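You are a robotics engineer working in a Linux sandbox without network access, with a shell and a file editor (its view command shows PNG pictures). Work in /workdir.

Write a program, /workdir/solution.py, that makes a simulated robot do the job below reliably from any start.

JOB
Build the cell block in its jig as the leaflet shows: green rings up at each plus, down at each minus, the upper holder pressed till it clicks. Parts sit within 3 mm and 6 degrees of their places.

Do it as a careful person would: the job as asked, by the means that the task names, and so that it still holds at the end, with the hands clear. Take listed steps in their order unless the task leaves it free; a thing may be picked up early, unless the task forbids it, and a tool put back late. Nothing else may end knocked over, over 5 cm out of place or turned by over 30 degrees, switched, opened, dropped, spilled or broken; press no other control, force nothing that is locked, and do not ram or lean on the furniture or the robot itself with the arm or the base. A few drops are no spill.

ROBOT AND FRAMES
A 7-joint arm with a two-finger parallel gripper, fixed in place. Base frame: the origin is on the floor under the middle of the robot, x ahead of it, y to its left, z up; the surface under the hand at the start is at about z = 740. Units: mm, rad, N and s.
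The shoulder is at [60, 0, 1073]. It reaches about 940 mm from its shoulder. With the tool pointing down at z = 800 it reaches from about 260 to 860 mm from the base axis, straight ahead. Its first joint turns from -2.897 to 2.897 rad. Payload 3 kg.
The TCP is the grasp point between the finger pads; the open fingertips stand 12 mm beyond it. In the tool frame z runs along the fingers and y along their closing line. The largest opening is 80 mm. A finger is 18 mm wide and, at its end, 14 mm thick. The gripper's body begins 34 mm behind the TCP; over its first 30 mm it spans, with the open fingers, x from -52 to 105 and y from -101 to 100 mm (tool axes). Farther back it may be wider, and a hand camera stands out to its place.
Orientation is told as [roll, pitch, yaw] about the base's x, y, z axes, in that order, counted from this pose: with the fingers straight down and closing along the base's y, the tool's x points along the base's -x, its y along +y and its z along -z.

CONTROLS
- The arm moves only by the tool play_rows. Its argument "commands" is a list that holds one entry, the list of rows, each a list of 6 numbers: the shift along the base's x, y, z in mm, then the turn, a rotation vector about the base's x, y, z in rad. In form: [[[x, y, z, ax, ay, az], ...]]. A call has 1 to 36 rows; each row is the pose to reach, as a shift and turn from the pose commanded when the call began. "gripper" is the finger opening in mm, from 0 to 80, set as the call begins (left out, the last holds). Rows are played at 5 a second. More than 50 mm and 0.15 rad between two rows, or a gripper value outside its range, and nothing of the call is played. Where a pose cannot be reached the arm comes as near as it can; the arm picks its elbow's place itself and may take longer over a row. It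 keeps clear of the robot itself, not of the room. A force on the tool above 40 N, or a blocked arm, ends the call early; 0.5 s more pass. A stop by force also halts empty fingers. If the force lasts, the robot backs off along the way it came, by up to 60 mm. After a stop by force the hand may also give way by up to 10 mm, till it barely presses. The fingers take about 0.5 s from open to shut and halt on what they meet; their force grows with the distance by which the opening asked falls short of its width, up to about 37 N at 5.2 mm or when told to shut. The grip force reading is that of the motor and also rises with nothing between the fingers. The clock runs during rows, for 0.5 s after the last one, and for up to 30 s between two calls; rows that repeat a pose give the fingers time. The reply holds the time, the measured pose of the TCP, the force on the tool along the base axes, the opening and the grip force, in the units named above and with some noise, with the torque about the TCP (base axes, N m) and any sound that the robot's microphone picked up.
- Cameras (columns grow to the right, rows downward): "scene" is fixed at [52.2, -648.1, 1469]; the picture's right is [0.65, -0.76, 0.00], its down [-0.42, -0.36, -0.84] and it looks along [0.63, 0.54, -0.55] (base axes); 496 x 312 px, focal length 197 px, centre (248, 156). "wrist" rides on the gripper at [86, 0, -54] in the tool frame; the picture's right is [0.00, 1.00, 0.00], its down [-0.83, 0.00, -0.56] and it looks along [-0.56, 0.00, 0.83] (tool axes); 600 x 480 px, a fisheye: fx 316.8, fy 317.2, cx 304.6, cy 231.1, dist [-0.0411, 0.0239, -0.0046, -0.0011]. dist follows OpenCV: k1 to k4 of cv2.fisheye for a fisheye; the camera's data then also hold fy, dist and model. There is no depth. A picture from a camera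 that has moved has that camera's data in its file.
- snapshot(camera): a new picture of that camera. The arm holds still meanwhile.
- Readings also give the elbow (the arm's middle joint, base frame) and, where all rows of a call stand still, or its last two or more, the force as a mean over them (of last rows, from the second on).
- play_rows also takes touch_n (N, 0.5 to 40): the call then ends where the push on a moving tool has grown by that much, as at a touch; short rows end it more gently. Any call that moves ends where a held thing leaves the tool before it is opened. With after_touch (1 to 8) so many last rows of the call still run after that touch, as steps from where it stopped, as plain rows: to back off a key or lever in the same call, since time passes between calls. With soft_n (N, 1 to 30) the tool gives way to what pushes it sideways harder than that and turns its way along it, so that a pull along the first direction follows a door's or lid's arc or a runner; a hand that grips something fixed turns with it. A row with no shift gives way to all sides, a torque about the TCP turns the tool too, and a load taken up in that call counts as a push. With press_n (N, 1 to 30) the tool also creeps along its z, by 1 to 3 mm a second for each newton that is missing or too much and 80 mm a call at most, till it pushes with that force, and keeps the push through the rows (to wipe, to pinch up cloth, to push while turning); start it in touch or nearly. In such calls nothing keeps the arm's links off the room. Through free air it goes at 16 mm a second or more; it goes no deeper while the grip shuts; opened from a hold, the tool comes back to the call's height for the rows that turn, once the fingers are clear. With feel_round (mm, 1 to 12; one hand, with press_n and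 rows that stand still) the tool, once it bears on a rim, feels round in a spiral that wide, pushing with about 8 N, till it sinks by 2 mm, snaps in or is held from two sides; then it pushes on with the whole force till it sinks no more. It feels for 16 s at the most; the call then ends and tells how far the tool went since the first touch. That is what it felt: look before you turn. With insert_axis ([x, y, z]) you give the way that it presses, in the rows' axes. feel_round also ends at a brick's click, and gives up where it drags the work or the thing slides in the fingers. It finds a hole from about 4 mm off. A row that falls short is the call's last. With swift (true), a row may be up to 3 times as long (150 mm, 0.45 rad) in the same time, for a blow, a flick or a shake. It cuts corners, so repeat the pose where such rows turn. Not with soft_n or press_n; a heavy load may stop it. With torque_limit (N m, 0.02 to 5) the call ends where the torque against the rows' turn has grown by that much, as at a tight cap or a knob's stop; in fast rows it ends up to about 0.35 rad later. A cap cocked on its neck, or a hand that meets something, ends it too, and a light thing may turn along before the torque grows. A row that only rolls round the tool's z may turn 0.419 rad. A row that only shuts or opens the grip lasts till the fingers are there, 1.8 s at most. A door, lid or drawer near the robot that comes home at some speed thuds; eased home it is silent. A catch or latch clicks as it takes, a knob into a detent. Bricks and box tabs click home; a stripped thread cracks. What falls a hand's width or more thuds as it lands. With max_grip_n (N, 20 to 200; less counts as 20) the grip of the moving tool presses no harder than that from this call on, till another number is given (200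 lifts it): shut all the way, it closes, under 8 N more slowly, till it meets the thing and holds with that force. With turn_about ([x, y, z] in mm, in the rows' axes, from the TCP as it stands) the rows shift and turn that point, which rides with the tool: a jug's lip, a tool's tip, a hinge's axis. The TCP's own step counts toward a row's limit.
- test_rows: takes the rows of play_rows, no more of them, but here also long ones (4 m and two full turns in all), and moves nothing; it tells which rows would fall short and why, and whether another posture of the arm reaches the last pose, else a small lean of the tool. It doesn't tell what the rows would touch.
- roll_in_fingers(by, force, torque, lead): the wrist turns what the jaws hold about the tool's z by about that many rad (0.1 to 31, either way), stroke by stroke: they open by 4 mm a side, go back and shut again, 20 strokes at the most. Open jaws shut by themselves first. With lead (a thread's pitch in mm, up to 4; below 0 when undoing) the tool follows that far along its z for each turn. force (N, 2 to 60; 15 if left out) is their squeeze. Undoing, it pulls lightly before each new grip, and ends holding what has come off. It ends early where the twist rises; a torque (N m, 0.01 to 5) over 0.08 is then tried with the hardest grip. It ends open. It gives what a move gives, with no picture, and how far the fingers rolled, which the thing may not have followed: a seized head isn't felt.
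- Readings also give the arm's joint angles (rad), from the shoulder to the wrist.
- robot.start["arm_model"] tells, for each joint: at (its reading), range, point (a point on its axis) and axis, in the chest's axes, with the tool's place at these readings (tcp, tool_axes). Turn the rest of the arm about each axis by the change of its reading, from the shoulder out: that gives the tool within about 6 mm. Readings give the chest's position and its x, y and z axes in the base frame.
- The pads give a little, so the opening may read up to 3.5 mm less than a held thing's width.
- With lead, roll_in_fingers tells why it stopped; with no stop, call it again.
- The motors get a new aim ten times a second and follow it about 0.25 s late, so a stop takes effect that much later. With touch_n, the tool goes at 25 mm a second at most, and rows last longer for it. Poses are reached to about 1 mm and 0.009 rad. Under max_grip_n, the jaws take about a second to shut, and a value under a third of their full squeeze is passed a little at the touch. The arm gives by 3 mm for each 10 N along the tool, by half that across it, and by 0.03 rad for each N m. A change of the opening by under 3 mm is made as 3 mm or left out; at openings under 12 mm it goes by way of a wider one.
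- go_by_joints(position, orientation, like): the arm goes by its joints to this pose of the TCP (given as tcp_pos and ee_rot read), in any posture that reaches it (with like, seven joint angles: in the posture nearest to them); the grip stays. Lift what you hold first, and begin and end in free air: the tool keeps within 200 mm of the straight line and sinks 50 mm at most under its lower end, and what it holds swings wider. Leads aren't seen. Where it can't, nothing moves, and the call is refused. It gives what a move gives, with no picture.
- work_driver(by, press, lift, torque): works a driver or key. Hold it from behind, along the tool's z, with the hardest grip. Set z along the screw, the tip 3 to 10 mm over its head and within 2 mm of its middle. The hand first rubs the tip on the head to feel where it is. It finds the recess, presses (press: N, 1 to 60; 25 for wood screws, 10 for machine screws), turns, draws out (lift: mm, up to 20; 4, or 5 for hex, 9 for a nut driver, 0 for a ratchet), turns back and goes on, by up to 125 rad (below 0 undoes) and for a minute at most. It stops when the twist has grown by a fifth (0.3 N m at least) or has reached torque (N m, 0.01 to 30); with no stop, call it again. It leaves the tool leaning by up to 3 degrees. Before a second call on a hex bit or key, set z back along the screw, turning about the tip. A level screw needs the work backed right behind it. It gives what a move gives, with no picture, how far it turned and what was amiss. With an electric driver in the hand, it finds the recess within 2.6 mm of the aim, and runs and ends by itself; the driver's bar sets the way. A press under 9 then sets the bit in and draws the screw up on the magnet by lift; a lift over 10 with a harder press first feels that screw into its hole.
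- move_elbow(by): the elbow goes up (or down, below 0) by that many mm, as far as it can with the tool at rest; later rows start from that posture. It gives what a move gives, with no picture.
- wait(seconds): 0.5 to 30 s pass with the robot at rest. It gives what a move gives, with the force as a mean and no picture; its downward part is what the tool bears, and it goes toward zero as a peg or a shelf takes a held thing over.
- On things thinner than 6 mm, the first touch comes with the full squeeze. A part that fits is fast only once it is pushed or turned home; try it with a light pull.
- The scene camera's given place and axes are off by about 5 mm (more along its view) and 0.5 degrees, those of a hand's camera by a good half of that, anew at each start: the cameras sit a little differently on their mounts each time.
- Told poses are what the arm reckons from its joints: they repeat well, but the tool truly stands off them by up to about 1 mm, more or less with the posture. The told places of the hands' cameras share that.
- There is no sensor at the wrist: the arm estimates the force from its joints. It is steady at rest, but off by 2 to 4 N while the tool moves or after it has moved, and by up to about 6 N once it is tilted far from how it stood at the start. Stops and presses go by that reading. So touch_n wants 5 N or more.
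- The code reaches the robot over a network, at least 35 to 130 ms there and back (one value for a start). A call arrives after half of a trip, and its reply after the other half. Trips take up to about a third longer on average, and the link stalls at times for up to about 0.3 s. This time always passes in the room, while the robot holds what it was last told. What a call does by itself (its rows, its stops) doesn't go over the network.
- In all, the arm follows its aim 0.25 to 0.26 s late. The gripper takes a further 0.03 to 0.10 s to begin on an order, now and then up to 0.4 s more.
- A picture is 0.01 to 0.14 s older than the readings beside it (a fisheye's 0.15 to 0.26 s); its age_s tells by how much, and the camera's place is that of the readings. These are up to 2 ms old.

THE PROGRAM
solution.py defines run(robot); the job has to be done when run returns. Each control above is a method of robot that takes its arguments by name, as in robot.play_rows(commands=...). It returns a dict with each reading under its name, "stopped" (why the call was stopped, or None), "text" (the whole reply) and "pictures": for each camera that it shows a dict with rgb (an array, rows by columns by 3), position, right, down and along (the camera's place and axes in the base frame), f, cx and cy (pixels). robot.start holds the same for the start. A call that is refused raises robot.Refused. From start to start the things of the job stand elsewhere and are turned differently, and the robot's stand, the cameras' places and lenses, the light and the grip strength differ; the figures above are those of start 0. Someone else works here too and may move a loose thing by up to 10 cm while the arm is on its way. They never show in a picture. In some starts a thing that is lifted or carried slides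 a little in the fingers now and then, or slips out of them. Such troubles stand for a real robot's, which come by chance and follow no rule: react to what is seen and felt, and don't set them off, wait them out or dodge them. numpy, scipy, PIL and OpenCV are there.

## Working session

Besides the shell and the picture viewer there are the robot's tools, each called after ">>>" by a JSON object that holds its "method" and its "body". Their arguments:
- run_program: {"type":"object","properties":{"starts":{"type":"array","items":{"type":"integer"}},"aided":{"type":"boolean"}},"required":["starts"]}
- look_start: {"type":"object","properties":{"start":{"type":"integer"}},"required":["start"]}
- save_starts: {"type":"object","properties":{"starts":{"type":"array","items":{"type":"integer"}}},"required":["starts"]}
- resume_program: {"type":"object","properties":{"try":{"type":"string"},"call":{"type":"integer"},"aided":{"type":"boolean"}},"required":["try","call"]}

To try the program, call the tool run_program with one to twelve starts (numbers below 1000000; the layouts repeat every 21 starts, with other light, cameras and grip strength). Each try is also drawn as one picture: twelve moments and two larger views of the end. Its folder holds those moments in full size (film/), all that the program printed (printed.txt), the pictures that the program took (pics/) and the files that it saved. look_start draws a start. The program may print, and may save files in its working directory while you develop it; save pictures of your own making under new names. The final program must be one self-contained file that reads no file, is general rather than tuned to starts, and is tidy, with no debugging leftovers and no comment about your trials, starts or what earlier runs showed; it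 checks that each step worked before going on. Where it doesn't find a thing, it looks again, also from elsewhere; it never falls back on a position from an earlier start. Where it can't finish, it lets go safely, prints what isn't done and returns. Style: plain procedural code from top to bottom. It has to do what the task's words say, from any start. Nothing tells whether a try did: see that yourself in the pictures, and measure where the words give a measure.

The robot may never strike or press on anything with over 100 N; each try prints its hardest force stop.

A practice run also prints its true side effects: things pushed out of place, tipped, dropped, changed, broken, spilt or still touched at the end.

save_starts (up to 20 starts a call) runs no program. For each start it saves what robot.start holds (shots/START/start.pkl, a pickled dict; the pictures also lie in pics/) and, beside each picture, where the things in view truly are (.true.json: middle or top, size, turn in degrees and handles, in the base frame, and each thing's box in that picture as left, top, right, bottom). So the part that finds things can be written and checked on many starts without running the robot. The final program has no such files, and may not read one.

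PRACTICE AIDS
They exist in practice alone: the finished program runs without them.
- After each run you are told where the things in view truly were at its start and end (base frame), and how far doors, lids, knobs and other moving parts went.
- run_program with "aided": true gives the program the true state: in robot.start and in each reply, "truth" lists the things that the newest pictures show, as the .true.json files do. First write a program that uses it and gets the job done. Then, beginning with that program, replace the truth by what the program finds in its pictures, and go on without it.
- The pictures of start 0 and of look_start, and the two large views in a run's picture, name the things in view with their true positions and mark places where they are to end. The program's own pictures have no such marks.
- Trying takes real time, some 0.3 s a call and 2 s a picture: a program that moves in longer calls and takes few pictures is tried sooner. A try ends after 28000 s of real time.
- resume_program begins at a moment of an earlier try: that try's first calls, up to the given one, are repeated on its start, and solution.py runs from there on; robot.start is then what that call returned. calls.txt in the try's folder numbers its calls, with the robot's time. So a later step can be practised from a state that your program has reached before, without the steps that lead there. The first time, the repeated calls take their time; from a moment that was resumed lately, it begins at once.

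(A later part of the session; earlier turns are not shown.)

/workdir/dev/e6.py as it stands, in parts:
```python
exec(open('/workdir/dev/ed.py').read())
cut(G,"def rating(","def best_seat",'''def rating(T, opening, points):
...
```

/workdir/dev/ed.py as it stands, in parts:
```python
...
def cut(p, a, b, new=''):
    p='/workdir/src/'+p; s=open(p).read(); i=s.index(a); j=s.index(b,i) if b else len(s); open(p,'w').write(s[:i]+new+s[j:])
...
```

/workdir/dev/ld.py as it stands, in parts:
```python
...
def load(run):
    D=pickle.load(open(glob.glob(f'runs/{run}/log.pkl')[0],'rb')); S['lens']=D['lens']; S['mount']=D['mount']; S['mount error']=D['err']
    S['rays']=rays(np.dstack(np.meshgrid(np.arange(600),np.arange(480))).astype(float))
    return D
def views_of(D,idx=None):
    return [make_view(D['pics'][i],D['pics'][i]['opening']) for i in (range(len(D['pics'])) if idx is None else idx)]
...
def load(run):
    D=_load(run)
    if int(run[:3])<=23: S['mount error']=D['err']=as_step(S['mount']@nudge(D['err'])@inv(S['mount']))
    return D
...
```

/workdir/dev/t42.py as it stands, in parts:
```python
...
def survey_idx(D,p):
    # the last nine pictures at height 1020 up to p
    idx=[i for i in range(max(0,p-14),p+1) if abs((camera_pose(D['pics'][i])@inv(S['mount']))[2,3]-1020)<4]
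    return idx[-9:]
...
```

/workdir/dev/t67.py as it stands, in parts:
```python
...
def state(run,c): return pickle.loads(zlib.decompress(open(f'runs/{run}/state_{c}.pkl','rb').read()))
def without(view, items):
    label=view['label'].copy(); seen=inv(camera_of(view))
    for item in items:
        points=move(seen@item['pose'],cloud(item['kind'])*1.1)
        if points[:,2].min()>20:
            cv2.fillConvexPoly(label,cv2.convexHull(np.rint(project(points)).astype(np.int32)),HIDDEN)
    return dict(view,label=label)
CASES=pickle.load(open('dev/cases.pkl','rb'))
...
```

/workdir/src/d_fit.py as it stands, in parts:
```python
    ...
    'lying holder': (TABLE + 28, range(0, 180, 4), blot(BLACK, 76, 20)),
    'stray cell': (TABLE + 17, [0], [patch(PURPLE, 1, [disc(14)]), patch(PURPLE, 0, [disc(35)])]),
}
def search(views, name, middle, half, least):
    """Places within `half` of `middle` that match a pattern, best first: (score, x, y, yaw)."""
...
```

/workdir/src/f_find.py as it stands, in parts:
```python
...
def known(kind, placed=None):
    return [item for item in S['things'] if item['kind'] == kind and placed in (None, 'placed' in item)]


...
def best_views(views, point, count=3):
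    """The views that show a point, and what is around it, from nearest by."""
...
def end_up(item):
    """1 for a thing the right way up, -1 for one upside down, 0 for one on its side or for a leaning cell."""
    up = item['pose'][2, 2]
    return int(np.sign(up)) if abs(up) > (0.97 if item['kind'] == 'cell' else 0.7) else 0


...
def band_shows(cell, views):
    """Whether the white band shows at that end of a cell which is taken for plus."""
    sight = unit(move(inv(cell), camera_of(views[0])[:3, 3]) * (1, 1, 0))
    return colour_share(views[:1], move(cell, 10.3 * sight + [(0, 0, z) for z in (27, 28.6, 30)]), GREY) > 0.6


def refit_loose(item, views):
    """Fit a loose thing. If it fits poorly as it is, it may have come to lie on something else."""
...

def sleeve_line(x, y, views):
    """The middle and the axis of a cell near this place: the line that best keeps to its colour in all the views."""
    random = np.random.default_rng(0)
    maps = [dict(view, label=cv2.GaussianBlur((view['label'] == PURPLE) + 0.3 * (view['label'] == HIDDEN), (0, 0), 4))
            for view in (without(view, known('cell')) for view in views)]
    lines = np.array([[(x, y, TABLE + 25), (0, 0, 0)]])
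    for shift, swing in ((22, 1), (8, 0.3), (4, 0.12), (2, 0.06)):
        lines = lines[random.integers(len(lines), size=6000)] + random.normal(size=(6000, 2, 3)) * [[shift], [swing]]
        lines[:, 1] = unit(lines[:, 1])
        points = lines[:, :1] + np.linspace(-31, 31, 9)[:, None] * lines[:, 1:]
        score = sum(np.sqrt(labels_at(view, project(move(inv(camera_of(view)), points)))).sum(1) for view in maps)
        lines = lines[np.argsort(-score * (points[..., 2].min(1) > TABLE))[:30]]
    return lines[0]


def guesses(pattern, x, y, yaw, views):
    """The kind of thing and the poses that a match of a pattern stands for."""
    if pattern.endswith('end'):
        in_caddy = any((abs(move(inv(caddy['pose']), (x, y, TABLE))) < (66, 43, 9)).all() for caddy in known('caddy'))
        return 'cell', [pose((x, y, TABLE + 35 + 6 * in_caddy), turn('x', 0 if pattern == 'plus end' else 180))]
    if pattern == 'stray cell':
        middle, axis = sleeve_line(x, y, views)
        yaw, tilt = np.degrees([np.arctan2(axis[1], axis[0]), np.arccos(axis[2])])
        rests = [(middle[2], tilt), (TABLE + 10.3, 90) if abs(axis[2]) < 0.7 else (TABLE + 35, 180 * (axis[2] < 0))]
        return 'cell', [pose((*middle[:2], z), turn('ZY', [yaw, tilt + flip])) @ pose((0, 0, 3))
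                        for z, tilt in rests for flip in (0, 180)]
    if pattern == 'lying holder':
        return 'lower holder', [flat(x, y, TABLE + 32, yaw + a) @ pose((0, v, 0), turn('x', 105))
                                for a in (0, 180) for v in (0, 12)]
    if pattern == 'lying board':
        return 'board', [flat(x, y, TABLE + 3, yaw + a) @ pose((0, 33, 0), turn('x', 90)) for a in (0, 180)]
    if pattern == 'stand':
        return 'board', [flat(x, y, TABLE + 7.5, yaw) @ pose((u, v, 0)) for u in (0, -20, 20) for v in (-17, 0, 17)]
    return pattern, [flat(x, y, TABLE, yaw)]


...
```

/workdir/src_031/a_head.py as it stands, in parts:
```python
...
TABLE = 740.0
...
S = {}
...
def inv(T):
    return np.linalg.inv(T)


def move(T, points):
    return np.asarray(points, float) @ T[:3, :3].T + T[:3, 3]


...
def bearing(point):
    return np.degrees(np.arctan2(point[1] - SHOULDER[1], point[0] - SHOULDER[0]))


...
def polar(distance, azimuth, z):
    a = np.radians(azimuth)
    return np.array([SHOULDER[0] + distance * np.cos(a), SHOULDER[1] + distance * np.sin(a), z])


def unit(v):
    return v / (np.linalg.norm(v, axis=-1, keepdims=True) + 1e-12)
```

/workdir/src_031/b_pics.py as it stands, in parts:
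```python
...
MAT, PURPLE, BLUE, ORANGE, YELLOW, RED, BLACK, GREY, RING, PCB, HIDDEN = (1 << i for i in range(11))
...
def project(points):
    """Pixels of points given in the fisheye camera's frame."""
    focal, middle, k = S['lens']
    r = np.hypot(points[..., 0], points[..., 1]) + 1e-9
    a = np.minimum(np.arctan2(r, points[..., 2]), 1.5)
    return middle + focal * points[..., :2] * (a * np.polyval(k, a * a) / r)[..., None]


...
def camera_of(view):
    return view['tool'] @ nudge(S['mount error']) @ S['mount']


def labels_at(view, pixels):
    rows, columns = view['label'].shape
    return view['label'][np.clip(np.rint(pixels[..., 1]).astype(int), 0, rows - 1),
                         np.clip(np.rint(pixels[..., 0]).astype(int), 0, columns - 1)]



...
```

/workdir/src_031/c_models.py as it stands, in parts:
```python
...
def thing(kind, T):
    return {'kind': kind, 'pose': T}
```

```bash
cd /workdir; cat dev/ed.py; cat dev/t42.py | head -40; cat dev/hook.py; python - <<'E'
import pickle
C=pickle.load(open('dev/cases.pkl','rb'))
print(len(C)); print([(r,c,p,n) for r,c,p,n,o in C if r>='032'])
E
```

```text
def sub(p, a, b, count=1):
    p='/workdir/src/'+p; s=open(p).read(); assert a in s, (p,a); open(p,'w').write(s.replace(a,b,count))
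def cut(p, a, b, new=''):
    p='/workdir/src/'+p; s=open(p).read(); i=s.index(a); j=s.index(b,i) if b else len(s); open(p,'w').write(s[:i]+new+s[j:])
A,B,C,Dd,Ee,F,G,H,I='a_head.py b_pics.py c_models.py d_fit.py e_arm.py f_find.py g_plan.py h_hand.py i_job.py'.split()
exec(open('dev/ld.py').read())
import re
def surveys(run):
    L=open(f'runs/{run}/full.txt').read().split('\n')
    return [int(re.match(r'\[\d+ p(\d+)',l).group(1)) for l in L if 'CHECKPOINT stock' in l]
def survey_idx(D,p):
    # the last nine pictures at height 1020 up to p
    idx=[i for i in range(max(0,p-14),p+1) if abs((camera_pose(D['pics'][i])@inv(S['mount']))[2,3]-1020)<4]
    return idx[-9:]
if __name__=='__main__':
  for run in sys.argv[1:]:
    D=load(run)
    for p in surveys(run)[:7]:
        idx=survey_idx(D,p); V=views_of(D,idx)
        S['things']=D['pics'][min(p+1,len(D['pics'])-1)]['things']; S['jig']=S['things'][0]
        allt=S['things']; S['things']=[t for t in allt if not(t['kind']=='cell' and end_up(t)==0)]
        for sc,x,y,yaw in search(V,'lying cell',polar(600,bearing(S['jig']['pose'][:3,3])-8,0),640,0.45)[:3]:
            show=best_views(V,np.array([x,y,750.]))
            out=[]
            for a in (0,180):
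                T=flat(x,y,750.5,yaw+a)@pose((4.85,0,0),turn('y',90))
                T2,sh=refit(thing('cell',T),show)
                band=T2[:3,3]+28.6*T2[:3,2]+np.array([(0,0,10.3)])+np.outer([-2,0,2],T2[:3,2])
                out.append(f'{sh:.2f} band {colour_share(show,band,GREY):.2f} d {np.linalg.norm((T2-T)[:2,3]):.1f} z {T2[2,3]:.1f}')
            print(run,p,f'{sc:.2f} {x:.0f} {y:.0f} {yaw}',' | '.join(out))

# ---- development hooks
import pickle, time, base64, zlib
LOG=[]; TR={}; CALLS=[0]; RESUME=None; OLD=False
_make_view=make_view
def make_view(picture, opening):
    v=_make_view(picture, opening); q=dict(picture); q['opening']=opening; q['call']=CALLS[0]
    q['things']=pickle.loads(pickle.dumps(S.get('things',[]))); q.pop('truth',None); LOG.append(q); v['n']=len(LOG)-1
    return v
def debug(*a):
    if a[0] is not None: print(f'[{CALLS[0]} p{len(LOG)-1}]',*a)
class Proxy:
    def __init__(s,r): s.r=r
    def __getattr__(s,k):
        f=getattr(s.r,k)
        if k not in ('play_rows','snapshot','wait','go_by_joints','move_elbow','test_rows'): return f
        def g(**kw):
            r=f(**kw); CALLS[0]+=1
            for t in r.get('truth',[]): TR[(t['name'],tuple(t['centre']))]=t
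            S['truth']=r.get('truth',S.get('truth'))
            snd={q:r[q] for q in r if 'sound' in q or 'heard' in q}
            if (r.get('stopped') and 'as much as was asked' not in r['stopped']) or any(snd.values()) or 'click' in r['text'] or 'thud' in r['text']: debug('>>',str(r['stopped'])[:60],snd,r['tcp_pos'])
            return r
        return g
def dump(**more):
    pickle.dump(dict(pics=LOG,truth=list(TR.values()),mount=S['mount'],lens=S['lens'],err=S['mount error'],things=S.get('things'),**more),open('log.pkl','wb'))
def checkpoint(tag='',steps=None):
    if steps is not None: S['steps']=steps
    open(f'state_{CALLS[0]}.pkl','wb').write(zlib.compress(pickle.dumps({k:v for k,v in S.items() if k not in('robot','rays','clouds','survey')}|{'survey':[dict(v,rgb=None) for v in S['survey']]}))); debug('CHECKPOINT',tag)
def restore(robot):
    S.update(pickle.loads(zlib.decompress(base64.b64decode(RESUME[1])))); CALLS[0]=RESUME[0]
    if OLD: S['mount error']=as_step(S['mount']@nudge(S['mount error'])@inv(S['mount']))
    S['robot']=Proxy(robot); S['rays']=rays(np.dstack(np.meshgrid(np.arange(600),np.arange(480))).astype(float))
np.set_printoptions(precision=2,suppress=True,linewidth=170)
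def desc(T):
    z=T[:3,2]; return f'[{T[0,3]:.2f} {T[1,3]:.2f} {T[2,3]:.2f} yaw {yaw_of(T):.2f} tilt {np.degrees(z[0]):.2f} {np.degrees(z[1]):.2f}]'
259
[('032_start54', 59, 25, 12), ('032_start54', 167, 49, 12), ('032_start54', 325, 84, 12), ('032_start54', 359, 95, 12), ('032_start54', 504, 123, 12), ('032_start55', 63, 25, 12), ('032_start55', 124, 42, 11), ('032_start55', 274, 77, 11), ('032_start55', 310, 90, 11), ('032_start55', 362, 106, 11), ('032_start55', 427, 124, 11), ('032_start55', 448, 133, 12), ('032_start55', 497, 147, 12), ('032_start55', 645, 179, 12), ('032_start55', 698, 194, 12), ('032_start55', 804, 217, 12), ('032_start55', 930, 246, 12), ('032_start56', 59, 25, 12), ('032_start56', 168, 52, 12), ('032_start56', 339, 89, 11), ('032_start56', 405, 106, 12), ('032_start56', 505, 129, 12), ('032_start56', 593, 147, 12), ('032_start56', 718, 174, 12), ('032_start57', 63, 26, 12), ('032_start57', 230, 61, 12), ('032_start57', 277, 75, 12), ('032_start57', 484, 114, 12), ('032_start57', 585, 134, 12), ('032_start57', 684, 154, 12), ('032_start57', 714, 165, 12), ('032_start57', 877, 199, 12), ('032_start57', 966, 217, 12), ('032_start57', 1042, 237, 12), ('032_start57', 1088, 250, 12), ('032_start58', 53, 25, 12), ('032_start58', 84, 36, 12), ('032_start58', 179, 59, 12), ('032_start58', 213, 70, 12), ('032_start58', 306, 92, 12), ('032_start58', 375, 112, 11), ('032_start58', 396, 121, 12), ('032_start58', 587, 165, 12), ('032_start58', 620, 176, 12), ('032_start58', 653, 187, 12), ('032_start58', 684, 198, 12), ('032_start58', 713, 209, 12), ('032_start58', 744, 220, 12), ('032_start58', 775, 231, 12), ('032_start58', 809, 242, 12), ('032_start59', 59, 25, 12), ('032_start59', 156, 48, 12), ('032_start59', 191, 61, 11), ('032_start59', 226, 74, 11),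 ('032_start59', 299, 95, 11), ('032_start59', 356, 111, 11), ('032_start59', 391, 124, 11), ('032_start59', 499, 150, 11), ('032_start59', 584, 171, 11), ('032_start59', 609, 182, 11), ('032_start59', 634, 193, 11), ('032_start59', 659, 204, 11), ('032_start59', 686, 215, 11), ('032_start59', 711, 226, 11), ('032_start59', 736, 237, 11), ('032_start59', 761, 248, 11), ('032_start60', 130, 37, 12), ('032_start60', 435, 96, 12), ('032_start60', 608, 117, 12), ('032_start60', 697, 135, 12), ('032_start60', 778, 155, 12), ('032_start61', 64, 25, 12), ('032_start61', 246, 64, 12), ('032_start61', 398, 98, 12), ('032_start61', 431, 109, 12), ('032_start61', 505, 129, 12), ('032_start61', 534, 140, 12), ('032_start61', 584, 152, 12), ('032_start61', 813, 190, 12), ('032_start61', 869, 207, 12), ('032_start63', 61, 25, 12), ('032_start63', 225, 60, 12), ('032_start63', 417, 97, 12), ('032_start63', 519, 118, 12), ('032_start63', 639, 143, 12), ('032_start63', 668, 154, 12), ('032_start63', 757, 172, 12), ('032_start63', 831, 192, 12), ('032_start63', 1021, 226, 12), ('032_start64', 62, 25, 12), ('032_start64', 142, 46, 11), ('032_start64', 257, 72, 12), ('032_start64', 316, 87, 12), ('032_start64', 357, 99, 12), ('032_start64', 429, 117, 12), ('032_start64', 486, 134, 11), ('032_start64', 540, 149, 12), ('032_start64', 656, 176, 11), ('032_start64', 715, 192, 12), ('032_start64', 797, 212, 12), ('032_start64', 889, 230, 12), ('032_start64', 981, 253, 12), ('032_start66', 61, 26, 12), ('032_start66', 93, 37, 12), ('032_start66', 324, 84, 12), ('032_start66', 450, 113, 12), ('032_start66', 557, 133, 12), ('032_start66', 589, 145, 12), ('032_start66', 621, 157, 12), ('032_start72', 150, 43, 11), ('032_start72', 181, 54, 12), ('032_start72', 232, 70, 11), ('032_start72', 264, 81, 11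), ('032_start72', 329, 99, 11), ('032_start72', 354, 110, 11), ('032_start72', 379, 121, 11), ('032_start72', 404, 132, 11), ('032_start72', 431, 143, 11), ('032_start72', 456, 154, 11), ('032_start72', 481, 165, 11), ('032_start72', 506, 176, 11)]
```

```bash
cd /workdir; python - <<'E'
exec(open('/workdir/dev/ed.py').read())
cut(F,"def sleeve_line","def guesses",'''def sleeve_line(x, y, views):
    """The middle and the axis of a cell near this place: the line that keeps to its colour and ends where that ends."""
    random = np.random.default_rng(0)
    maps = [dict(view, label=cv2.GaussianBlur((view['label'] == PURPLE) + 0.3 * (view['label'] == HIDDEN), (0, 0), 3))
            for view in views]
    along, weight = np.r_[np.linspace(-30, 30, 9), -46, 46], np.r_[np.ones(9), -2, -2]
    lines = np.array([[(x, y, TABLE + 25), (0, 0, 0)]])
    for shift, swing in ((22, 1), (8, 0.3), (4, 0.12), (2, 0.06)):
        lines = lines[random.integers(len(lines), size=6000)] + random.normal(size=(6000, 2, 3)) * [[shift], [swing]]
        lines[:, 1] = unit(lines[:, 1])
        points = lines[:, :1] + along[:, None] * lines[:, 1:]
        score = sum(np.sqrt(labels_at(view, project(move(inv(camera_of(view)), points)))) @ weight for view in maps)
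        lines = lines[np.argsort(-score * (points[:, :9, 2].min(1) > TABLE + 3))[:40]]
    return lines[0]


''')
E
cat > dev/t68.py <<'E'
sys=__import__('sys'); args=sys.argv[1:]; sys.argv=sys.argv[:1]
exec(open('dev/t67.py').read())
def debug(*a): pass
cur=None
for run,c,p,n,odd in CASES[int(args[0])::2]:
    if run<'032' or (run[-2:] in('59','72') and c>400): continue
    st=state(run,c); old=[t for t in st['things'] if t['kind']=='cell' and not end_up(t)]
    if n==12 and not old: continue
    if cur!=run: D=load(run); cur=run
    S['things']=[t for t in st['things'] if not any(t is o for o in old)]; S['jig']=st['jig']; V=views_of(D,survey_idx(D,p))
    t0=time.time(); M=[without(v,known('cell')) for v in V]
    C=search(M,'stray cell',polar(600,bearing(S['jig']['pose'][:3,3])-8,0),640,0.3)
    print(run[-2:],c,'want',12-len(known('cell')),'old',[ (t['pose'][:3,3].round(),t['pose'][:3,2].round(2)) for t in old].__repr__().replace('array',''))
    for sc,x,y,yaw in C[:12-len(known('cell'))]:
        k,P=guesses('stray cell',x,y,yaw,best_views(M,np.array([x,y,757.]),5))
        show=best_views(V,P[0][:3,3])
        R=[refit_loose(thing(k,T),show) for T in P]
        b=[band_shows(T,show) for T,s in R]; j=int(np.argmax([s+.4*bb for (T,s),bb in zip(R,b)]))
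        print('     ',f'{sc:.2f}',x.round(),y.round(),P[0][:3,2].round(2),R[j][0][:3,3].round(),R[j][0][:3,2].round(2),[f'{s:.2f}'+'b'*int(bb) for (T,s),bb in zip(R,b)],f'{time.time()-t0:.0f}s',flush=True)
E
(python dev/t68.py 0 > dev/o0.txt 2>&1 &) ; python dev/t68.py 1 > dev/o1.txt 2>&1; sleep 20; cat dev/o0.txt dev/o1.txt | cut -c1-190
```

```text
54 325 want 1 old [(([674., 424., 761.]), ([ 0.74, -0.53,  0.4 ]))]
      0.80 672.0 429.0 [ 0.66 -0.61  0.45] [674. 424. 761.] [ 0.74 -0.53  0.4 ] ['0.44b', '0.52', '0.68b', '0.17'] 3s
54 504 want 2 old [(([342., 390., 750.]), ([1.  , 0.07, 0.  ])), (([ 806., -287.,  751.]), ([-0.21, -0.98,  0.  ]))]
      0.87 324.0 385.0 [-0.88 -0.34  0.32] [342. 390. 750.] [ 1.    0.07 -0.  ] ['0.56', '0.79b', '0.64', '0.80b'] 1s
      0.87 802.0 -289.0 [-0.23 -0.97 -0.  ] [ 805. -287.  753.] [-0.21 -0.98 -0.  ] ['0.53b', '0.49', '0.53b', '0.48'] 3s
55 124 want 2 old [(([654., 473., 750.]), ([-0.73,  0.68,  0.  ]))]
      0.71 650.0 470.0 [ 0.59 -0.81  0.01] [654. 473. 750.] [-0.73  0.69 -0.  ] ['0.56', '0.68b', '0.56', '0.70b'] 2s
      0.68 770.0 406.0 [-0.88 -0.34  0.32] [764. 402. 763.] [-0.9  -0.15  0.4 ] ['0.44b', '0.35', '0.57b', '0.26'] 4s
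55 310 want 2 old [(([436., 408., 751.]), ([ 0.97, -0.26,  0.  ]))]
      0.86 434.0 403.0 [ 0.98 -0.2  -0.05] [436. 408. 751.] [ 0.97 -0.26  0.  ] ['0.62b', '0.46', '0.63b', '0.44'] 1s
      0.64 770.0 405.0 [ 0.89  0.32 -0.32] [764. 402. 763.] [-0.9  -0.15  0.4 ] ['0.54', '0.33b', '0.23', '0.51b'] 3s
55 427 want 1 old []
      0.73 770.0 405.0 [ 0.87  0.21 -0.44] [764. 403. 762.] [-0.91 -0.15  0.39] ['0.44', '0.39b', '0.23', '0.54b'] 2s
55 497 want 1 old [(([765., 402., 762.]), ([-0.9 , -0.15,  0.4 ]))]
      0.69 770.0 405.0 [ 0.91  0.17 -0.38] [765. 402. 762.] [-0.9  -0.15  0.4 ] ['0.52', '0.41b', '0.22', '0.56b'] 2s
55 698 want 1 old [(([582., -77., 750.]), ([ 0.48, -0.88,  0.  ]))]
      0.85 582.0 -85.0 [-0.48  0.88  0.04] [581. -76. 751.] [ 0.49 -0.87 -0.04] ['0.40', '0.71b', '0.43', '0.71b'] 2s
56 405 want 1 old [(([ 661., -186.,  762.]), ([0.77, 0.5 , 0.4 ]))]
      0.84 660.0 -188.0 [0.72 0.58 0.39] [ 661. -186.  762.] [0.77 0.5  0.4 ] ['0.65b', '0.51', '0.66b', '0.20'] 2s
57 277 want 1 old [(([625.,   2., 751.]), ([0.88, 0.48, 0.  ]))]
      0.83 610.0 -5.0 [ 0.84  0.54 -0.07] [624.   2. 751.] [ 0.88  0.48 -0.01] ['0.84b', '0.34', '0.83b', '0.43b'] 1s
57 714 want 1 old [(([649., -95., 750.]), ([-0.9 , -0.44,  0.  ]))]
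      0.85 640.0 -97.0 [-0.93 -0.36  0.02] [649. -95. 750.] [-0.9  -0.44  0.  ] ['0.60', '0.60', '0.61', '0.55'] 2s
58 213 want 2 old [(([583., 293., 750.]), ([-0.83,  0.55,  0.  ])), (([712., -97., 760.]), ([-0.42,  0.85,  0.32]))]
      0.88 572.0 295.0 [-0.83  0.55  0.08] [583. 293. 750.] [-0.83  0.55  0.  ] ['0.63b', '0.66', '0.64b', '0.65'] 2s
      0.80 712.0 -101.0 [-0.41  0.87  0.29] [711. -97. 760.] [-0.42  0.85  0.32] ['0.64b', '0.45', '0.63b', '0.22'] 4s
58 375 want 1 old []
      0.79 712.0 -99.0 [-0.44  0.84  0.32] [711. -97. 760.] [-0.43  0.85  0.32] ['0.57b', '0.60', '0.58b', '0.26'] 4s
59 191 want 2 old [(([722., 114., 750.]), ([-0.96,  0.27,  0.  ]))]
      0.65 687.0 -80.0 [-0.32  0.82  0.48] [681. -68. 770.] [ 0.33 -0.84 -0.42] ['0.25', '0.51b', '0.16', '0.35b'] 2s
      0.64 723.0 112.0 [-0.96  0.27  0.01] [722. 114. 751.] [-0.96  0.28  0.01] ['0.65b', '0.53', '0.65b', '0.54'] 5s
59 299 want 3 old [(([369., 503., 749.]), ([-0.02,  1.  ,  0.  ])), (([722., 114., 750.]), ([-0.96,  0.28,  0.  ]))]
      0.80 369.0 502.0 [ 0.   -1.    0.03] [369. 503. 749.] [-0.02  1.   -0.  ] ['0.37b', '0.83b', '0.31', '0.84b'] 1s
      0.64 723.0 112.0 [ 0.98 -0.17  0.07] [722. 114. 750.] [-0.96  0.28 -0.  ] ['0.50', '0.64b', '0.48', '0.65b'] 4s
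      0.44 953.0 292.0 [-0.06 -0.97 -0.23] [916. 286. 750.] [ 0.33 -0.95  0.  ] ['0.30', '0.33', '0.09b', '0.06b'] 5s
59 391 want 3 old [(([395., 566., 749.]), ([-0.16,  0.99,  0.  ])), (([722., 114., 750.]), ([-0.96,  0.27,  0.  ]))]
      0.80 397.0 556.0 [-0.27  0.96 -0.09] [395. 566. 749.] [-0.16  0.99  0.  ] ['0.90b', '0.45', '0.90b', '0.48'] 1s
      0.66 723.0 112.0 [ 0.98 -0.18  0.01] [722. 114. 750.] [-0.96  0.27 -0.  ] ['0.51', '0.56b', '0.53', '0.57b'] 4s
      0.46 955.0 300.0 [-0.11 -0.98 -0.19] [927. 292. 791.] [0.18 0.98 0.1 ] ['0.28', '0.29b', '0.04b', '0.07b'] 5s
60 130 want 1 old [(([601., 474., 751.]), ([ 0.05, -1.  ,  0.  ]))]
      0.73 597.0 474.0 [-0.01 -1.   -0.01] [601. 474. 751.] [ 0.05 -1.    0.  ] ['0.60b', '0.42', '0.61b', '0.43'] 3s
61 246 want 1 old [(([650., 386., 764.]), ([-0.82,  0.41, -0.39]))]
      0.82 648.0 389.0 [ 0.8  -0.47  0.36] [650. 386. 764.] [-0.82  0.41 -0.39] ['0.36', '0.67b', '0.26', '0.70b'] 2s
61 431 want 1 old [(([351., 376., 751.]), ([1.  , 0.09, 0.  ]))]
      0.74 352.0 373.0 [ 0.96  0.19 -0.2 ] [351. 376. 752.] [1.   0.09 0.01] ['0.64b', '0.44', '0.63b', '0.50'] 1s
63 417 want 1 old [(([ 635., -117.,  751.]), ([ 0.24, -0.97,  0.  ]))]
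      0.91 633.0 -123.0 [ 0.23 -0.97 -0.03] [ 634. -116.  752.] [ 0.26 -0.97 -0.03] ['0.67b', '0.42', '0.67b', '0.43'] 2s
64 142 want 2 old [(([ 846., -114.,  751.]), ([ 0.97, -0.24,  0.  ]))]
      0.83 848.0 -116.0 [ 0.96 -0.28 -0.04] [ 846. -114.  751.] [ 0.97 -0.24  0.  ] ['0.55b', '0.35', '0.56b', '0.35'] 3s
      0.34 680.0 386.0 [-0.16 -0.07  0.98] [676. 377. 779.] [-0. -0. -1.] ['0.18', '0.41', '0.20', '0.42'] 4s
64 429 want 1 old [(([707., 389., 774.]), ([-0.69,  0.65, -0.31]))]
      0.66 710.0 396.0 [-0.83  0.55 -0.11] [707. 389. 774.] [-0.7   0.65 -0.31] ['0.59b', '0.35b', '0.59b', '0.00'] 3s
64 540 want 3 old [(([ 653., -153.,  750.]), ([ 0.47, -0.88,  0.  ])), (([636., 232., 757.]), ([ 0.12,  0.97, -0.21])), (([708., 388., 773.]), ([-0.68,  0.66, -0.32]))]
      0.86 636.0 224.0 [-0.12 -0.94  0.31] [636. 232. 757.] [ 0.13  0.97 -0.21] ['0.56', '0.77b', '0.56', '0.79b'] 3s
      0.83 652.0 -154.0 [-0.4   0.92  0.02] [ 653. -153.  750.] [ 0.47 -0.88 -0.  ] ['0.48', '0.53b', '0.47', '0.53b'] 5s
      0.75 716.0 390.0 [ 0.64 -0.67  0.37] [708. 388. 774.] [-0.68  0.66 -0.33] ['0.33', '0.61b', '0.15', '0.62b'] 6s
64 715 want 1 old [(([707., 389., 774.]), ([-0.7 ,  0.65, -0.3 ]))]
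      0.66 714.0 392.0 [ 0.64 -0.67  0.37] [707. 389. 774.] [-0.7   0.64 -0.3 ] ['0.33', '0.53b', '0.17', '0.53b'] 2s
72 181 want 2 old [(([556., 413., 753.]), ([-0.79, -0.62,  0.  ])), (([656., 366., 764.]), ([-0.9 ,  0.15,  0.41]))]
      0.86 552.0 411.0 [0.68 0.74 0.05] [556. 414. 754.] [-0.79 -0.61 -0.1 ] ['0.66', '0.61b', '0.69', '0.54b'] 2s
      0.70 658.0 367.0 [-0.34  0.32 -0.88] [659. 365. 768.] [-0.19  0.07 -0.98] ['0.38b', '0.23b', '0.27b', '0.24'] 3s
72 264 want 2 old [(([556., 414., 753.]), ([-0.8 , -0.59,  0.  ]))]
      0.86 556.0 415.0 [-0.78 -0.63  0.02] [556. 414. 753.] [-0.8  -0.59  0.  ] ['0.55b', '0.68', '0.56b', '0.73'] 1s
      0.59 660.0 367.0 [ 0.69  0.62 -0.37] [648. 357. 755.] [0.92 0.38 0.  ] ['0.22', '0.14b', '0.18b', '0.08'] 3s
72 354 want 1 old []
      0.67 670.0 361.0 [-0.89  0.06  0.46] [666. 359. 763.] [-0.92  0.09  0.38] ['0.45b', '0.49', '0.52b', '0.17'] 3s
54 359 want 2 old [(([ 806., -287.,  752.]), ([-0.21, -0.98,  0.  ])), (([674., 424., 763.]), ([ 0.73, -0.53,  0.42]))]
      0.83 802.0 -287.0 [-0.24 -0.97 -0.09] [ 806. -287.  752.] [-0.21 -0.98  0.  ] ['0.53b', '0.32', '0.51b', '0.34'] 3s
      0.83 672.0 429.0 [-0.68  0.59 -0.43] [674. 424. 763.] [ 0.73 -0.53  0.42] ['0.49', '0.60b', '0.22', '0.59b'] 4s
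55 63 want 1 old [(([655., 473., 750.]), ([-0.73,  0.68,  0.  ]))]
      0.71 652.0 471.0 [-0.72  0.69  0.04] [655. 473. 750.] [-0.74  0.67  0.04] ['0.63b', '0.54', '0.62b', '0.52'] 3s
55 274 want 2 old [(([440., 408., 751.]), ([ 0.96, -0.26,  0.  ]))]
      0.82 440.0 403.0 [ 0.95 -0.13 -0.27] [440. 408. 751.] [ 0.96 -0.26  0.  ] ['0.56b', '0.45', '0.59b', '0.49'] 3s
      0.73 770.0 405.0 [ 0.88  0.25 -0.41] [764. 403. 762.] [-0.9  -0.15  0.4 ] ['0.41', '0.39b', '0.23', '0.52b'] 4s
55 362 want 2 old [(([385., 496., 750.]), ([-0.37,  0.93,  0.  ]))]
      0.81 384.0 497.0 [ 0.38 -0.92  0.1 ] [385. 496. 750.] [-0.37  0.93 -0.  ] ['0.44', '0.79b', '0.32', '0.80b'] 2s
      0.70 770.0 405.0 [-0.89 -0.3   0.34] [764. 402. 763.] [-0.9  -0.15  0.4 ] ['0.42b', '0.49', '0.54b', '0.28'] 3s
55 448 want 1 old [(([764., 402., 763.]), ([-0.9 , -0.15,  0.4 ]))]
      0.65 770.0 405.0 [ 0.88 -0.42  0.23] [764. 402. 763.] [-0.91 -0.15  0.4 ] ['0.33b', '0.50b', '0.22b', '0.58'] 3s
56 339 want 1 old []
      0.82 650.0 -194.0 [-0.63 -0.65 -0.44] [ 661. -186.  763.] [0.76 0.5  0.41] ['0.54', '0.58b', '0.25', '0.59b'] 2s
57 230 want 1 old [(([ 456., -460.,  750.]), ([0.78, 0.62, 0.  ]))]
      0.84 450.0 -461.0 [-0.78 -0.62  0.02] [ 456. -460.  750.] [ 0.79  0.61 -0.02] ['0.43', '0.72b', '0.44', '0.70b'] 3s
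58 179 want 1 old [(([712., -97., 759.]), ([-0.42,  0.85,  0.32]))]
      0.79 712.0 -99.0 [ 0.42 -0.85 -0.32] [712. -97. 759.] [-0.42  0.85  0.32] ['0.58', '0.65b', '0.27', '0.67b'] 3s
58 306 want 2 old [(([397., 406., 751.]), ([-1.  , -0.01,  0.  ])), (([711., -97., 760.]), ([-0.42,  0.85,  0.31]))]
      0.79 398.0 401.0 [ 1.   -0.04  0.05] [397. 406. 751.] [-1.   -0.01 -0.  ] ['0.54', '0.73b', '0.53', '0.74b'] 2s
      0.78 714.0 -103.0 [ 0.42 -0.87 -0.26] [711. -97. 760.] [-0.42  0.85  0.31] ['0.52', '0.60b', '0.25', '0.60b'] 4s
58 396 want 1 old [(([711., -97., 761.]), ([-0.42,  0.85,  0.32]))]
      0.80 712.0 -101.0 [-0.45  0.83  0.33] [711. -97. 761.] [-0.42  0.85  0.32] ['0.58b', '0.45', '0.60b', '0.20'] 3s
59 156 want 1 old [(([722., 114., 750.]), ([-0.96,  0.28,  0.  ]))]
      0.64 723.0 112.0 [ 0.97 -0.21  0.08] [722. 114. 750.] [-0.96  0.28 -0.  ] ['0.50', '0.64b', '0.49', '0.64b'] 4s
59 226 want 3 old [(([722., 114., 750.]), ([-0.96,  0.27,  0.  ])), (([682., -68., 770.]), ([ 0.33, -0.85, -0.42]))]
      0.66 723.0 112.0 [-0.95  0.3  -0.01] [722. 114. 751.] [-0.96  0.27 -0.01] ['0.62b', '0.54', '0.61b', '0.54'] 3s
      0.61 687.0 -74.0 [ 0.28 -0.79 -0.54] [682. -68. 769.] [ 0.33 -0.84 -0.42] ['0.70b', '0.27', '0.69b', '0.26'] 5s
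      0.46 953.0 296.0 [0.09 0.98 0.19] [925. 291. 794.] [0.1  0.98 0.17] ['0.33b', '0.27', '0.06b', '0.05b'] 6s
59 356 want 3 old [(([392., 527., 749.]), ([0.35, 0.94, 0.  ])), (([722., 114., 750.]), ([-0.96,  0.27,  0.  ]))]
      0.80 393.0 526.0 [-0.19 -0.98 -0.03] [392. 527. 749.] [ 0.35  0.94 -0.  ] ['0.48b', '0.86b', '0.48b', '0.86b'] 1s
      0.63 723.0 112.0 [-0.95  0.3  -0.01] [722. 114. 750.] [-0.96  0.27 -0.01] ['0.66b', '0.51', '0.65b', '0.52'] 4s
      0.46 953.0 286.0 [-0.15 -0.98 -0.14] [926. 291. 751.] [-0.05  1.   -0.  ] ['0.26', '0.33', '0.05b', '0.09b'] 5s
61 398 want 1 old [(([356., 375., 752.]), ([1. , 0.1, 0. ]))]
      0.68 356.0 371.0 [-0.99 -0.11  0.01] [356. 375. 752.] [ 1.   0.1 -0. ] ['0.52', '0.66b', '0.51', '0.68b'] 1s
63 225 want 1 old [(([529., -32., 750.]), ([-0.99, -0.15,  0.  ]))]
      0.81 533.0 -31.0 [-1.   -0.08  0.01] [529. -32. 750.] [-0.99 -0.15  0.01] ['0.51b', '0.51', '0.51b', '0.50'] 2s
63 519 want 1 old [(([358., 441., 751.]), ([ 1.  , -0.05,  0.  ]))]
      0.90 359.0 437.0 [-0.99 -0.    0.17] [358. 441. 752.] [ 1.   -0.03 -0.02] ['0.51', '0.67b', '0.52', '0.65b'] 2s
64 257 want 1 old [(([ 846., -114.,  751.]), ([ 0.97, -0.24,  0.  ]))]
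      0.82 836.0 -112.0 [ 0.97 -0.24 -0.01] [ 846. -114.  751.] [ 0.97 -0.24 -0.01] ['0.56b', '0.33', '0.56b', '0.33'] 3s
64 357 want 1 old [(([433., 388., 750.]), ([ 0.56, -0.83,  0.  ]))]
      0.87 432.0 382.0 [-0.44  0.9  -0.09] [433. 388. 750.] [ 0.56 -0.83 -0.  ] ['0.60', '0.46', '0.63', '0.63b'] 2s
64 486 want 2 old [(([636., 231., 756.]), ([ 0.12,  0.97, -0.21]))]
      0.86 634.0 216.0 [-0.15 -0.95  0.29] [636. 231. 756.] [ 0.12  0.97 -0.21] ['0.55b', '0.82b', '0.56b', '0.84b'] 3s
      0.64 714.0 392.0 [-0.61  0.71 -0.34] [708. 389. 773.] [-0.7   0.65 -0.3 ] ['0.56b', '0.30', '0.57b', '0.18'] 4s
64 656 want 2 old [(([416., 376., 751.]), ([-0.96,  0.28,  0.  ]))]
      0.86 422.0 372.0 [-0.97  0.    0.23] [416. 376. 751.] [-0.96  0.28  0.  ] ['0.46', '0.50', '0.70b', '0.51'] 1s
      0.65 710.0 396.0 [ 0.66 -0.67  0.34] [708. 389. 773.] [-0.68  0.65 -0.33] ['0.34b', '0.57b', '0.08', '0.55b'] 3s
72 150 want 1 old []
      0.62 660.0 367.0 [-0.67 -0.61  0.43] [646. 352. 779.] [-0.6  -0.45  0.66] ['0.20b', '0.28', '0.08', '0.15b'] 3s
72 232 want 2 old [(([556., 413., 752.]), ([-0.8, -0.6,  0. ]))]
      0.85 552.0 411.0 [-0.77 -0.64 -0.01] [556. 413. 752.] [-0.8 -0.6  0. ] ['0.54b', '0.62', '0.59b', '0.73'] 2s
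      0.63 662.0 367.0 [-0.87  0.25  0.42] [657. 369. 750.] [-0.95  0.3   0.  ] ['0.33', '0.45', '0.25b', '0.24'] 4s
72 329 want 1 old []
      0.66 670.0 361.0 [-0.91  0.1   0.4 ] [672. 359. 762.] [-0.82  0.08  0.57] ['0.34b', '0.49', '0.29', '0.24'] 2s
72 379 want 1 old []
      0.65 670.0 361.0 [-0.89  0.04  0.46] [666. 359. 763.] [-0.92  0.09  0.39] ['0.37b', '0.51', '0.51b', '0.25'] 3s
```

```bash
cd /workdir; grep -h -B3 "left the tool" runs/0[23]*/full.txt | grep -v "^--" | cut -c1-170 | grep -E "pick|left the" | tail -130 | awk '/left the/{print prev; print} {prev=$0}' | cut -c1-150 | tail -90
```

```text
[500 p30] pick board [-0.  0.  0. -0.  0. -0.] width 64.7 42.9
[501 p30] >> stopped in row 6: the held thing left the tool; the commande {} [474.0, 360.1, 779.0]
[35 p16] pick lower holder [ 0.2  -0.37 -0.05 -0.11  0.17  0.05] width 4.7 34.8
[36 p16] >> stopped in row 6: the held thing left the tool; the commande {} [671.5, 260.3, 841.2]
[213 p68] pick cell [-0.21  0.02  0.43  0.11  0.    0.02] width 21.1 35.5
[215 p68] >> stopped in row 4: the held thing left the tool; the commande {} [723.8, -147.4, 920.3]
[265 p83] pick cell [-0.21  0.38  0.14 -0.23  0.11  0.01] width 20.7 35.1
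[267 p83] >> stopped in row 4: the held thing left the tool; the commande {} [571.3, 314.6, 919.4]
[843 p215] pick board [ 0.03 -0.53  3.6   0.11 -0.11 -0.21] width 64.7 35.1
[845 p215] >> stopped in row 14: the held thing left the tool; the command {'heard': 'thud'} [546.8, 206.8, 919.9]
[1065 p281] pick upper holder [-0.17 -0.42 -0.25  0.29 -0.11 -0.01] width 59.7 34.9
[1066 p281] >> stopped in row 6: the held thing left the tool; the commande {} [406.3, 438.7, 780.0]
[271 p74] pick cell [ 0.92  0.54 -0.04  0.07 -0.04  0.06] width 19.8 46.2
[272 p74] >> stopped in row 5: the held thing left the tool; the commande {} [511.0, 343.7, 782.4]
[428 p118] pick cell [-0.28 -0.38 -0.05 -0.    0.   -0.22] width 21.0 45.9
[430 p118] >> stopped in row 10: the held thing left the tool; the command {'heard': 'thud, thud'} [630.4, 151.7, 919.9]
[668 p176] pick cell [ 0.3   0.34  0.43 -0.17  0.17  0.04] width 19.5 46.1
[670 p176] >> stopped in row 23: the held thing left the tool; the command {'heard': 'thud'} [441.6, 379.3, 919.9]
[35 p16] pick lower holder [-0.33  0.52  0.12 -0.11  0.29 -0.14] width 4.7 32.0
[37 p16] >> stopped in row 4: the held thing left the tool; the commande {} [740.6, 209.0, 920.3]
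[369 p89] pick cell [-0.76  0.32 -0.36  0.23  0.01 -0.16] width 20.0 32.3
[370 p89] >> stopped in row 5: the held thing left the tool; the commande {} [499.8, 389.2, 782.3]
[41 p17] pick lower holder [ 0.25 -0.08  0.16 -0.11  0.11  0.01] width 4.5 35.0
[43 p17] >> stopped in row 6: the held thing left the tool; the commande {} [668.7, 258.5, 919.9]
[110 p34] pick cell [-0.06 -0.12 -0.2   0.26 -0.21 -0.1 ] width 20.6 34.3
[112 p34] >> stopped in row 14: the held thing left the tool; the command {'heard': 'thud, thud'} [633.8, 310.8, 920.4]
[194 p57] pick cell [-0.14  0.01 -0.73  0.29  0.17  0.18] width 20.8 35.2
[195 p57] >> stopped in row 6: the held thing left the tool; the commande {} [572.7, 314.7, 827.4]
[269 p76] pick cell [ 0.64  0.73  0.03 -0.02  0.08 -0.08] width 69.5 35.0
[271 p76] >> stopped in row 13: the held thing left the tool; the command {'heard': 'thud'} [504.2, 390.4, 919.7]
[477 p118] pick board [-0.15  0.22 -0.1  -0.   -0.23 -0.  ] width 0.7 35.1
[481 p119] >> stopped in row 9: the held thing left the tool; the commande {'heard': 'thud'} [484.3, 324.4, 920.4]
[601 p142] pick plate [-0.3  -0.19  0.67 -0.12  0.29  0.23] width 0.9 34.7
[603 p142] >> stopped in row 10: the held thing left the tool; the command {'heard': 'thud'} [601.8, -313.5, 919.4]
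[266 p59] pick cell [-0.16 -0.54 -0.32  0.23  0.11 -0.28] width 19.8 41.4
[268 p59] >> stopped in row 13: the held thing left the tool; the command {'heard': 'thud'} [592.4, 189.7, 919.7]
[344 p78] pick cell [-0.21  0.16  0.6   0.29 -0.17  0.08] width 19.8 41.3
[346 p78] >> stopped in row 11: the held thing left the tool; the command {'heard': 'thud'} [475.3, 353.7, 919.8]
[392 p92] pick cell [ 0.24 -0.04  0.6   0.11 -0.   -0.23] width 19.8 42.0
[394 p92] >> stopped in row 14: the held thing left the tool; the command {'heard': 'thud'} [555.7, 83.1, 920.2]
[191 p44] pick cell [ 0.28 -0.61 -0.1   0.02 -0.22  0.18] width 21.0 39.4
[193 p44] >> stopped in row 13: the held thing left the tool; the command {'heard': 'thud'} [610.1, 220.9, 919.7]
[437 p96] pick plate [-0.33 -0.15 -0.05  0.11 -0.23  0.03] width 0.8 39.7
[439 p96] >> stopped in row 11: the held thing left the tool; the command {'heard': 'thud'} [580.2, -345.2, 919.4]
[156 p36] pick cell [-0.02  0.52  0.22  0.11 -0.11  0.13] width 20.9 41.2
[158 p36] >> stopped in row 4: the held thing left the tool; the commande {} [625.1, 323.3, 919.8]
[244 p57] pick cell [ 0.1   0.2  -0.12  0.    0.   -0.  ] width 20.9 40.6
[245 p57] >> stopped in row 6: the held thing left the tool; the commande {} [460.2, 391.9, 827.4]
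[369 p84] pick cell [ 0.28  0.21  0.1  -0.17 -0.11 -0.01] width 19.8 41.1
[371 p84] >> stopped in row 10: the held thing left the tool; the command {'heard': 'thud'} [699.4, -128.0, 920.2]
[452 p103] pick cell [ 0.41  0.23 -0.29  0.14 -0.33  0.04] width 19.8 40.7
[454 p103] >> stopped in row 19: the held thing left the tool; the command {'heard': 'thud, thud'} [594.8, -21.8, 920.7]
[444 p89] pick upper holder [ 0.21  0.63 -0.04  0.11 -0.   -0.13] width 59.6 32.9
[446 p89] >> stopped in row 9: the held thing left the tool; the commande {'heard': 'thud'} [691.5, 50.4, 919.3]
[105 p28] pick cell [ 0.31 -0.22  0.34  0.   -0.11  0.09] width 20.5 35.1
[107 p28] >> stopped in row 5: the held thing left the tool; the commande {'heard': 'thud'} [787.2, -90.3, 920.2]
[145 p40] pick cell [ 0.43 -0.14 -0.19 -0.   -0.11 -0.08] width 20.6 42.3
[146 p40] >> stopped in row 5: the held thing left the tool; the commande {} [762.4, -88.1, 826.7]
[335 p95] pick cell [-0.43 -0.16 -0.82  0.23 -0.11  0.22] width 20.7 34.8
[337 p95] >> stopped in row 9: the held thing left the tool; the commande {'heard': 'thud'} [453.1, 344.5, 920.5]
[474 p138] pick cell [-0.29 -0.56  0.32  0.   -0.17  0.01] width 20.7 35.4
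[476 p138] >> stopped in row 4: the held thing left the tool; the commande {} [691.5, 377.0, 918.5]
[207 p52] pick cell [ 0.76 -0.46  0.12 -0.23 -0.23 -0.09] width 21.0 42.1
[209 p52] >> stopped in row 11: the held thing left the tool; the command {'heard': 'thud'} [437.5, -370.7, 920.2]
[254 p66] pick cell [-0.11  0.51 -0.42  0.02  0.07  0.2 ] width 19.7 42.3
[256 p66] >> stopped in row 4: the held thing left the tool; the commande {} [645.4, 24.1, 886.8]
[691 p156] pick cell [-0.19  0.11 -0.07  0.11 -0.11  0.19] width 19.9 41.9
[693 p156] >> stopped in row 15: the held thing left the tool; the command {'heard': 'thud'} [586.2, -204.3, 920.5]
[36 p16] pick lower holder [0.17 0.12 0.53 0.11 0.   0.03] width 4.5 46.3
[38 p16] >> stopped in row 14: the held thing left the tool; the command {} [623.8, 149.4, 920.4]
[269 p83] pick cell [-0.34  0.12 -0.55 -0.03 -0.22 -0.1 ] width 19.6 46.0
[274 p84] >> stopped in row 6: the held thing left the tool; the commande {} [369.9, 459.6, 821.3]
[364 p113] pick cell [-0.75 -0.12  0.08  0.15  0.3  -0.05] width 19.9 46.0
[366 p113] >> stopped in row 14: the held thing left the tool; the command {'heard': 'thud, thud'} [387.5, 515.6, 920.0]
[470 p139] pick cell [-0.38  0.34 -0.53  0.11  0.23  0.1 ] width 20.7 46.2
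[472 p139] >> stopped in row 6: the held thing left the tool; the commande {'heard': 'thud'} [428.8, 411.4, 920.6]
[512 p131] pick board [-0.21 -0.04  0.7   0.45  0.07  0.21] width 64.8 37.6
[513 p131] >> stopped in row 6: the held thing left the tool; the commande {} [633.2, 503.5, 785.7]
[561 p143] pick board [ 0.62 -0.32 -0.02  0.2  -0.15 -0.19] width 1.0 37.1
[563 p143] >> stopped in row 32: the held thing left the tool; the command {} [444.6, 406.8, 838.1]
[115 p35] pick cell [-0.4  -0.5  -0.51  0.17 -0.   -0.18] width 21.1 34.2
[117 p35] >> stopped in row 6: the held thing left the tool; the commande {'heard': 'thud'} [751.4, -96.8, 920.3]
[459 p123] pick cell [ 0.37 -0.51 -0.56 -0.23 -0.11  0.13] width 21.1 33.9
[461 p123] >> stopped in row 10: the held thing left the tool; the command {'heard': 'thud'} [633.1, 171.8, 920.7]
[70 p28] pick lower holder [ 0.22 -0.05 -0.26  0.14  0.06  0.07] width 4.3 43.6
[72 p28] >> stopped in row 4: the held thing left the tool; the commande {} [756.6, 117.8, 919.1]
[566 p136] pick upper holder [-0.15 -0.12 -0.07  0.17  0.17  0.06] width 59.7 43.9
[568 p136] >> stopped in row 4: the held thing left the tool; the commande {} [489.1, 358.0, 870.9]
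[598 p148] pick upper holder [-0.15 -0.07 -0.21 -0.05  0.02 -0.19] width 59.7 44.2
[600 p148] >> stopped in row 4: the held thing left the tool; the commande {} [495.0, 354.0, 878.7]
```

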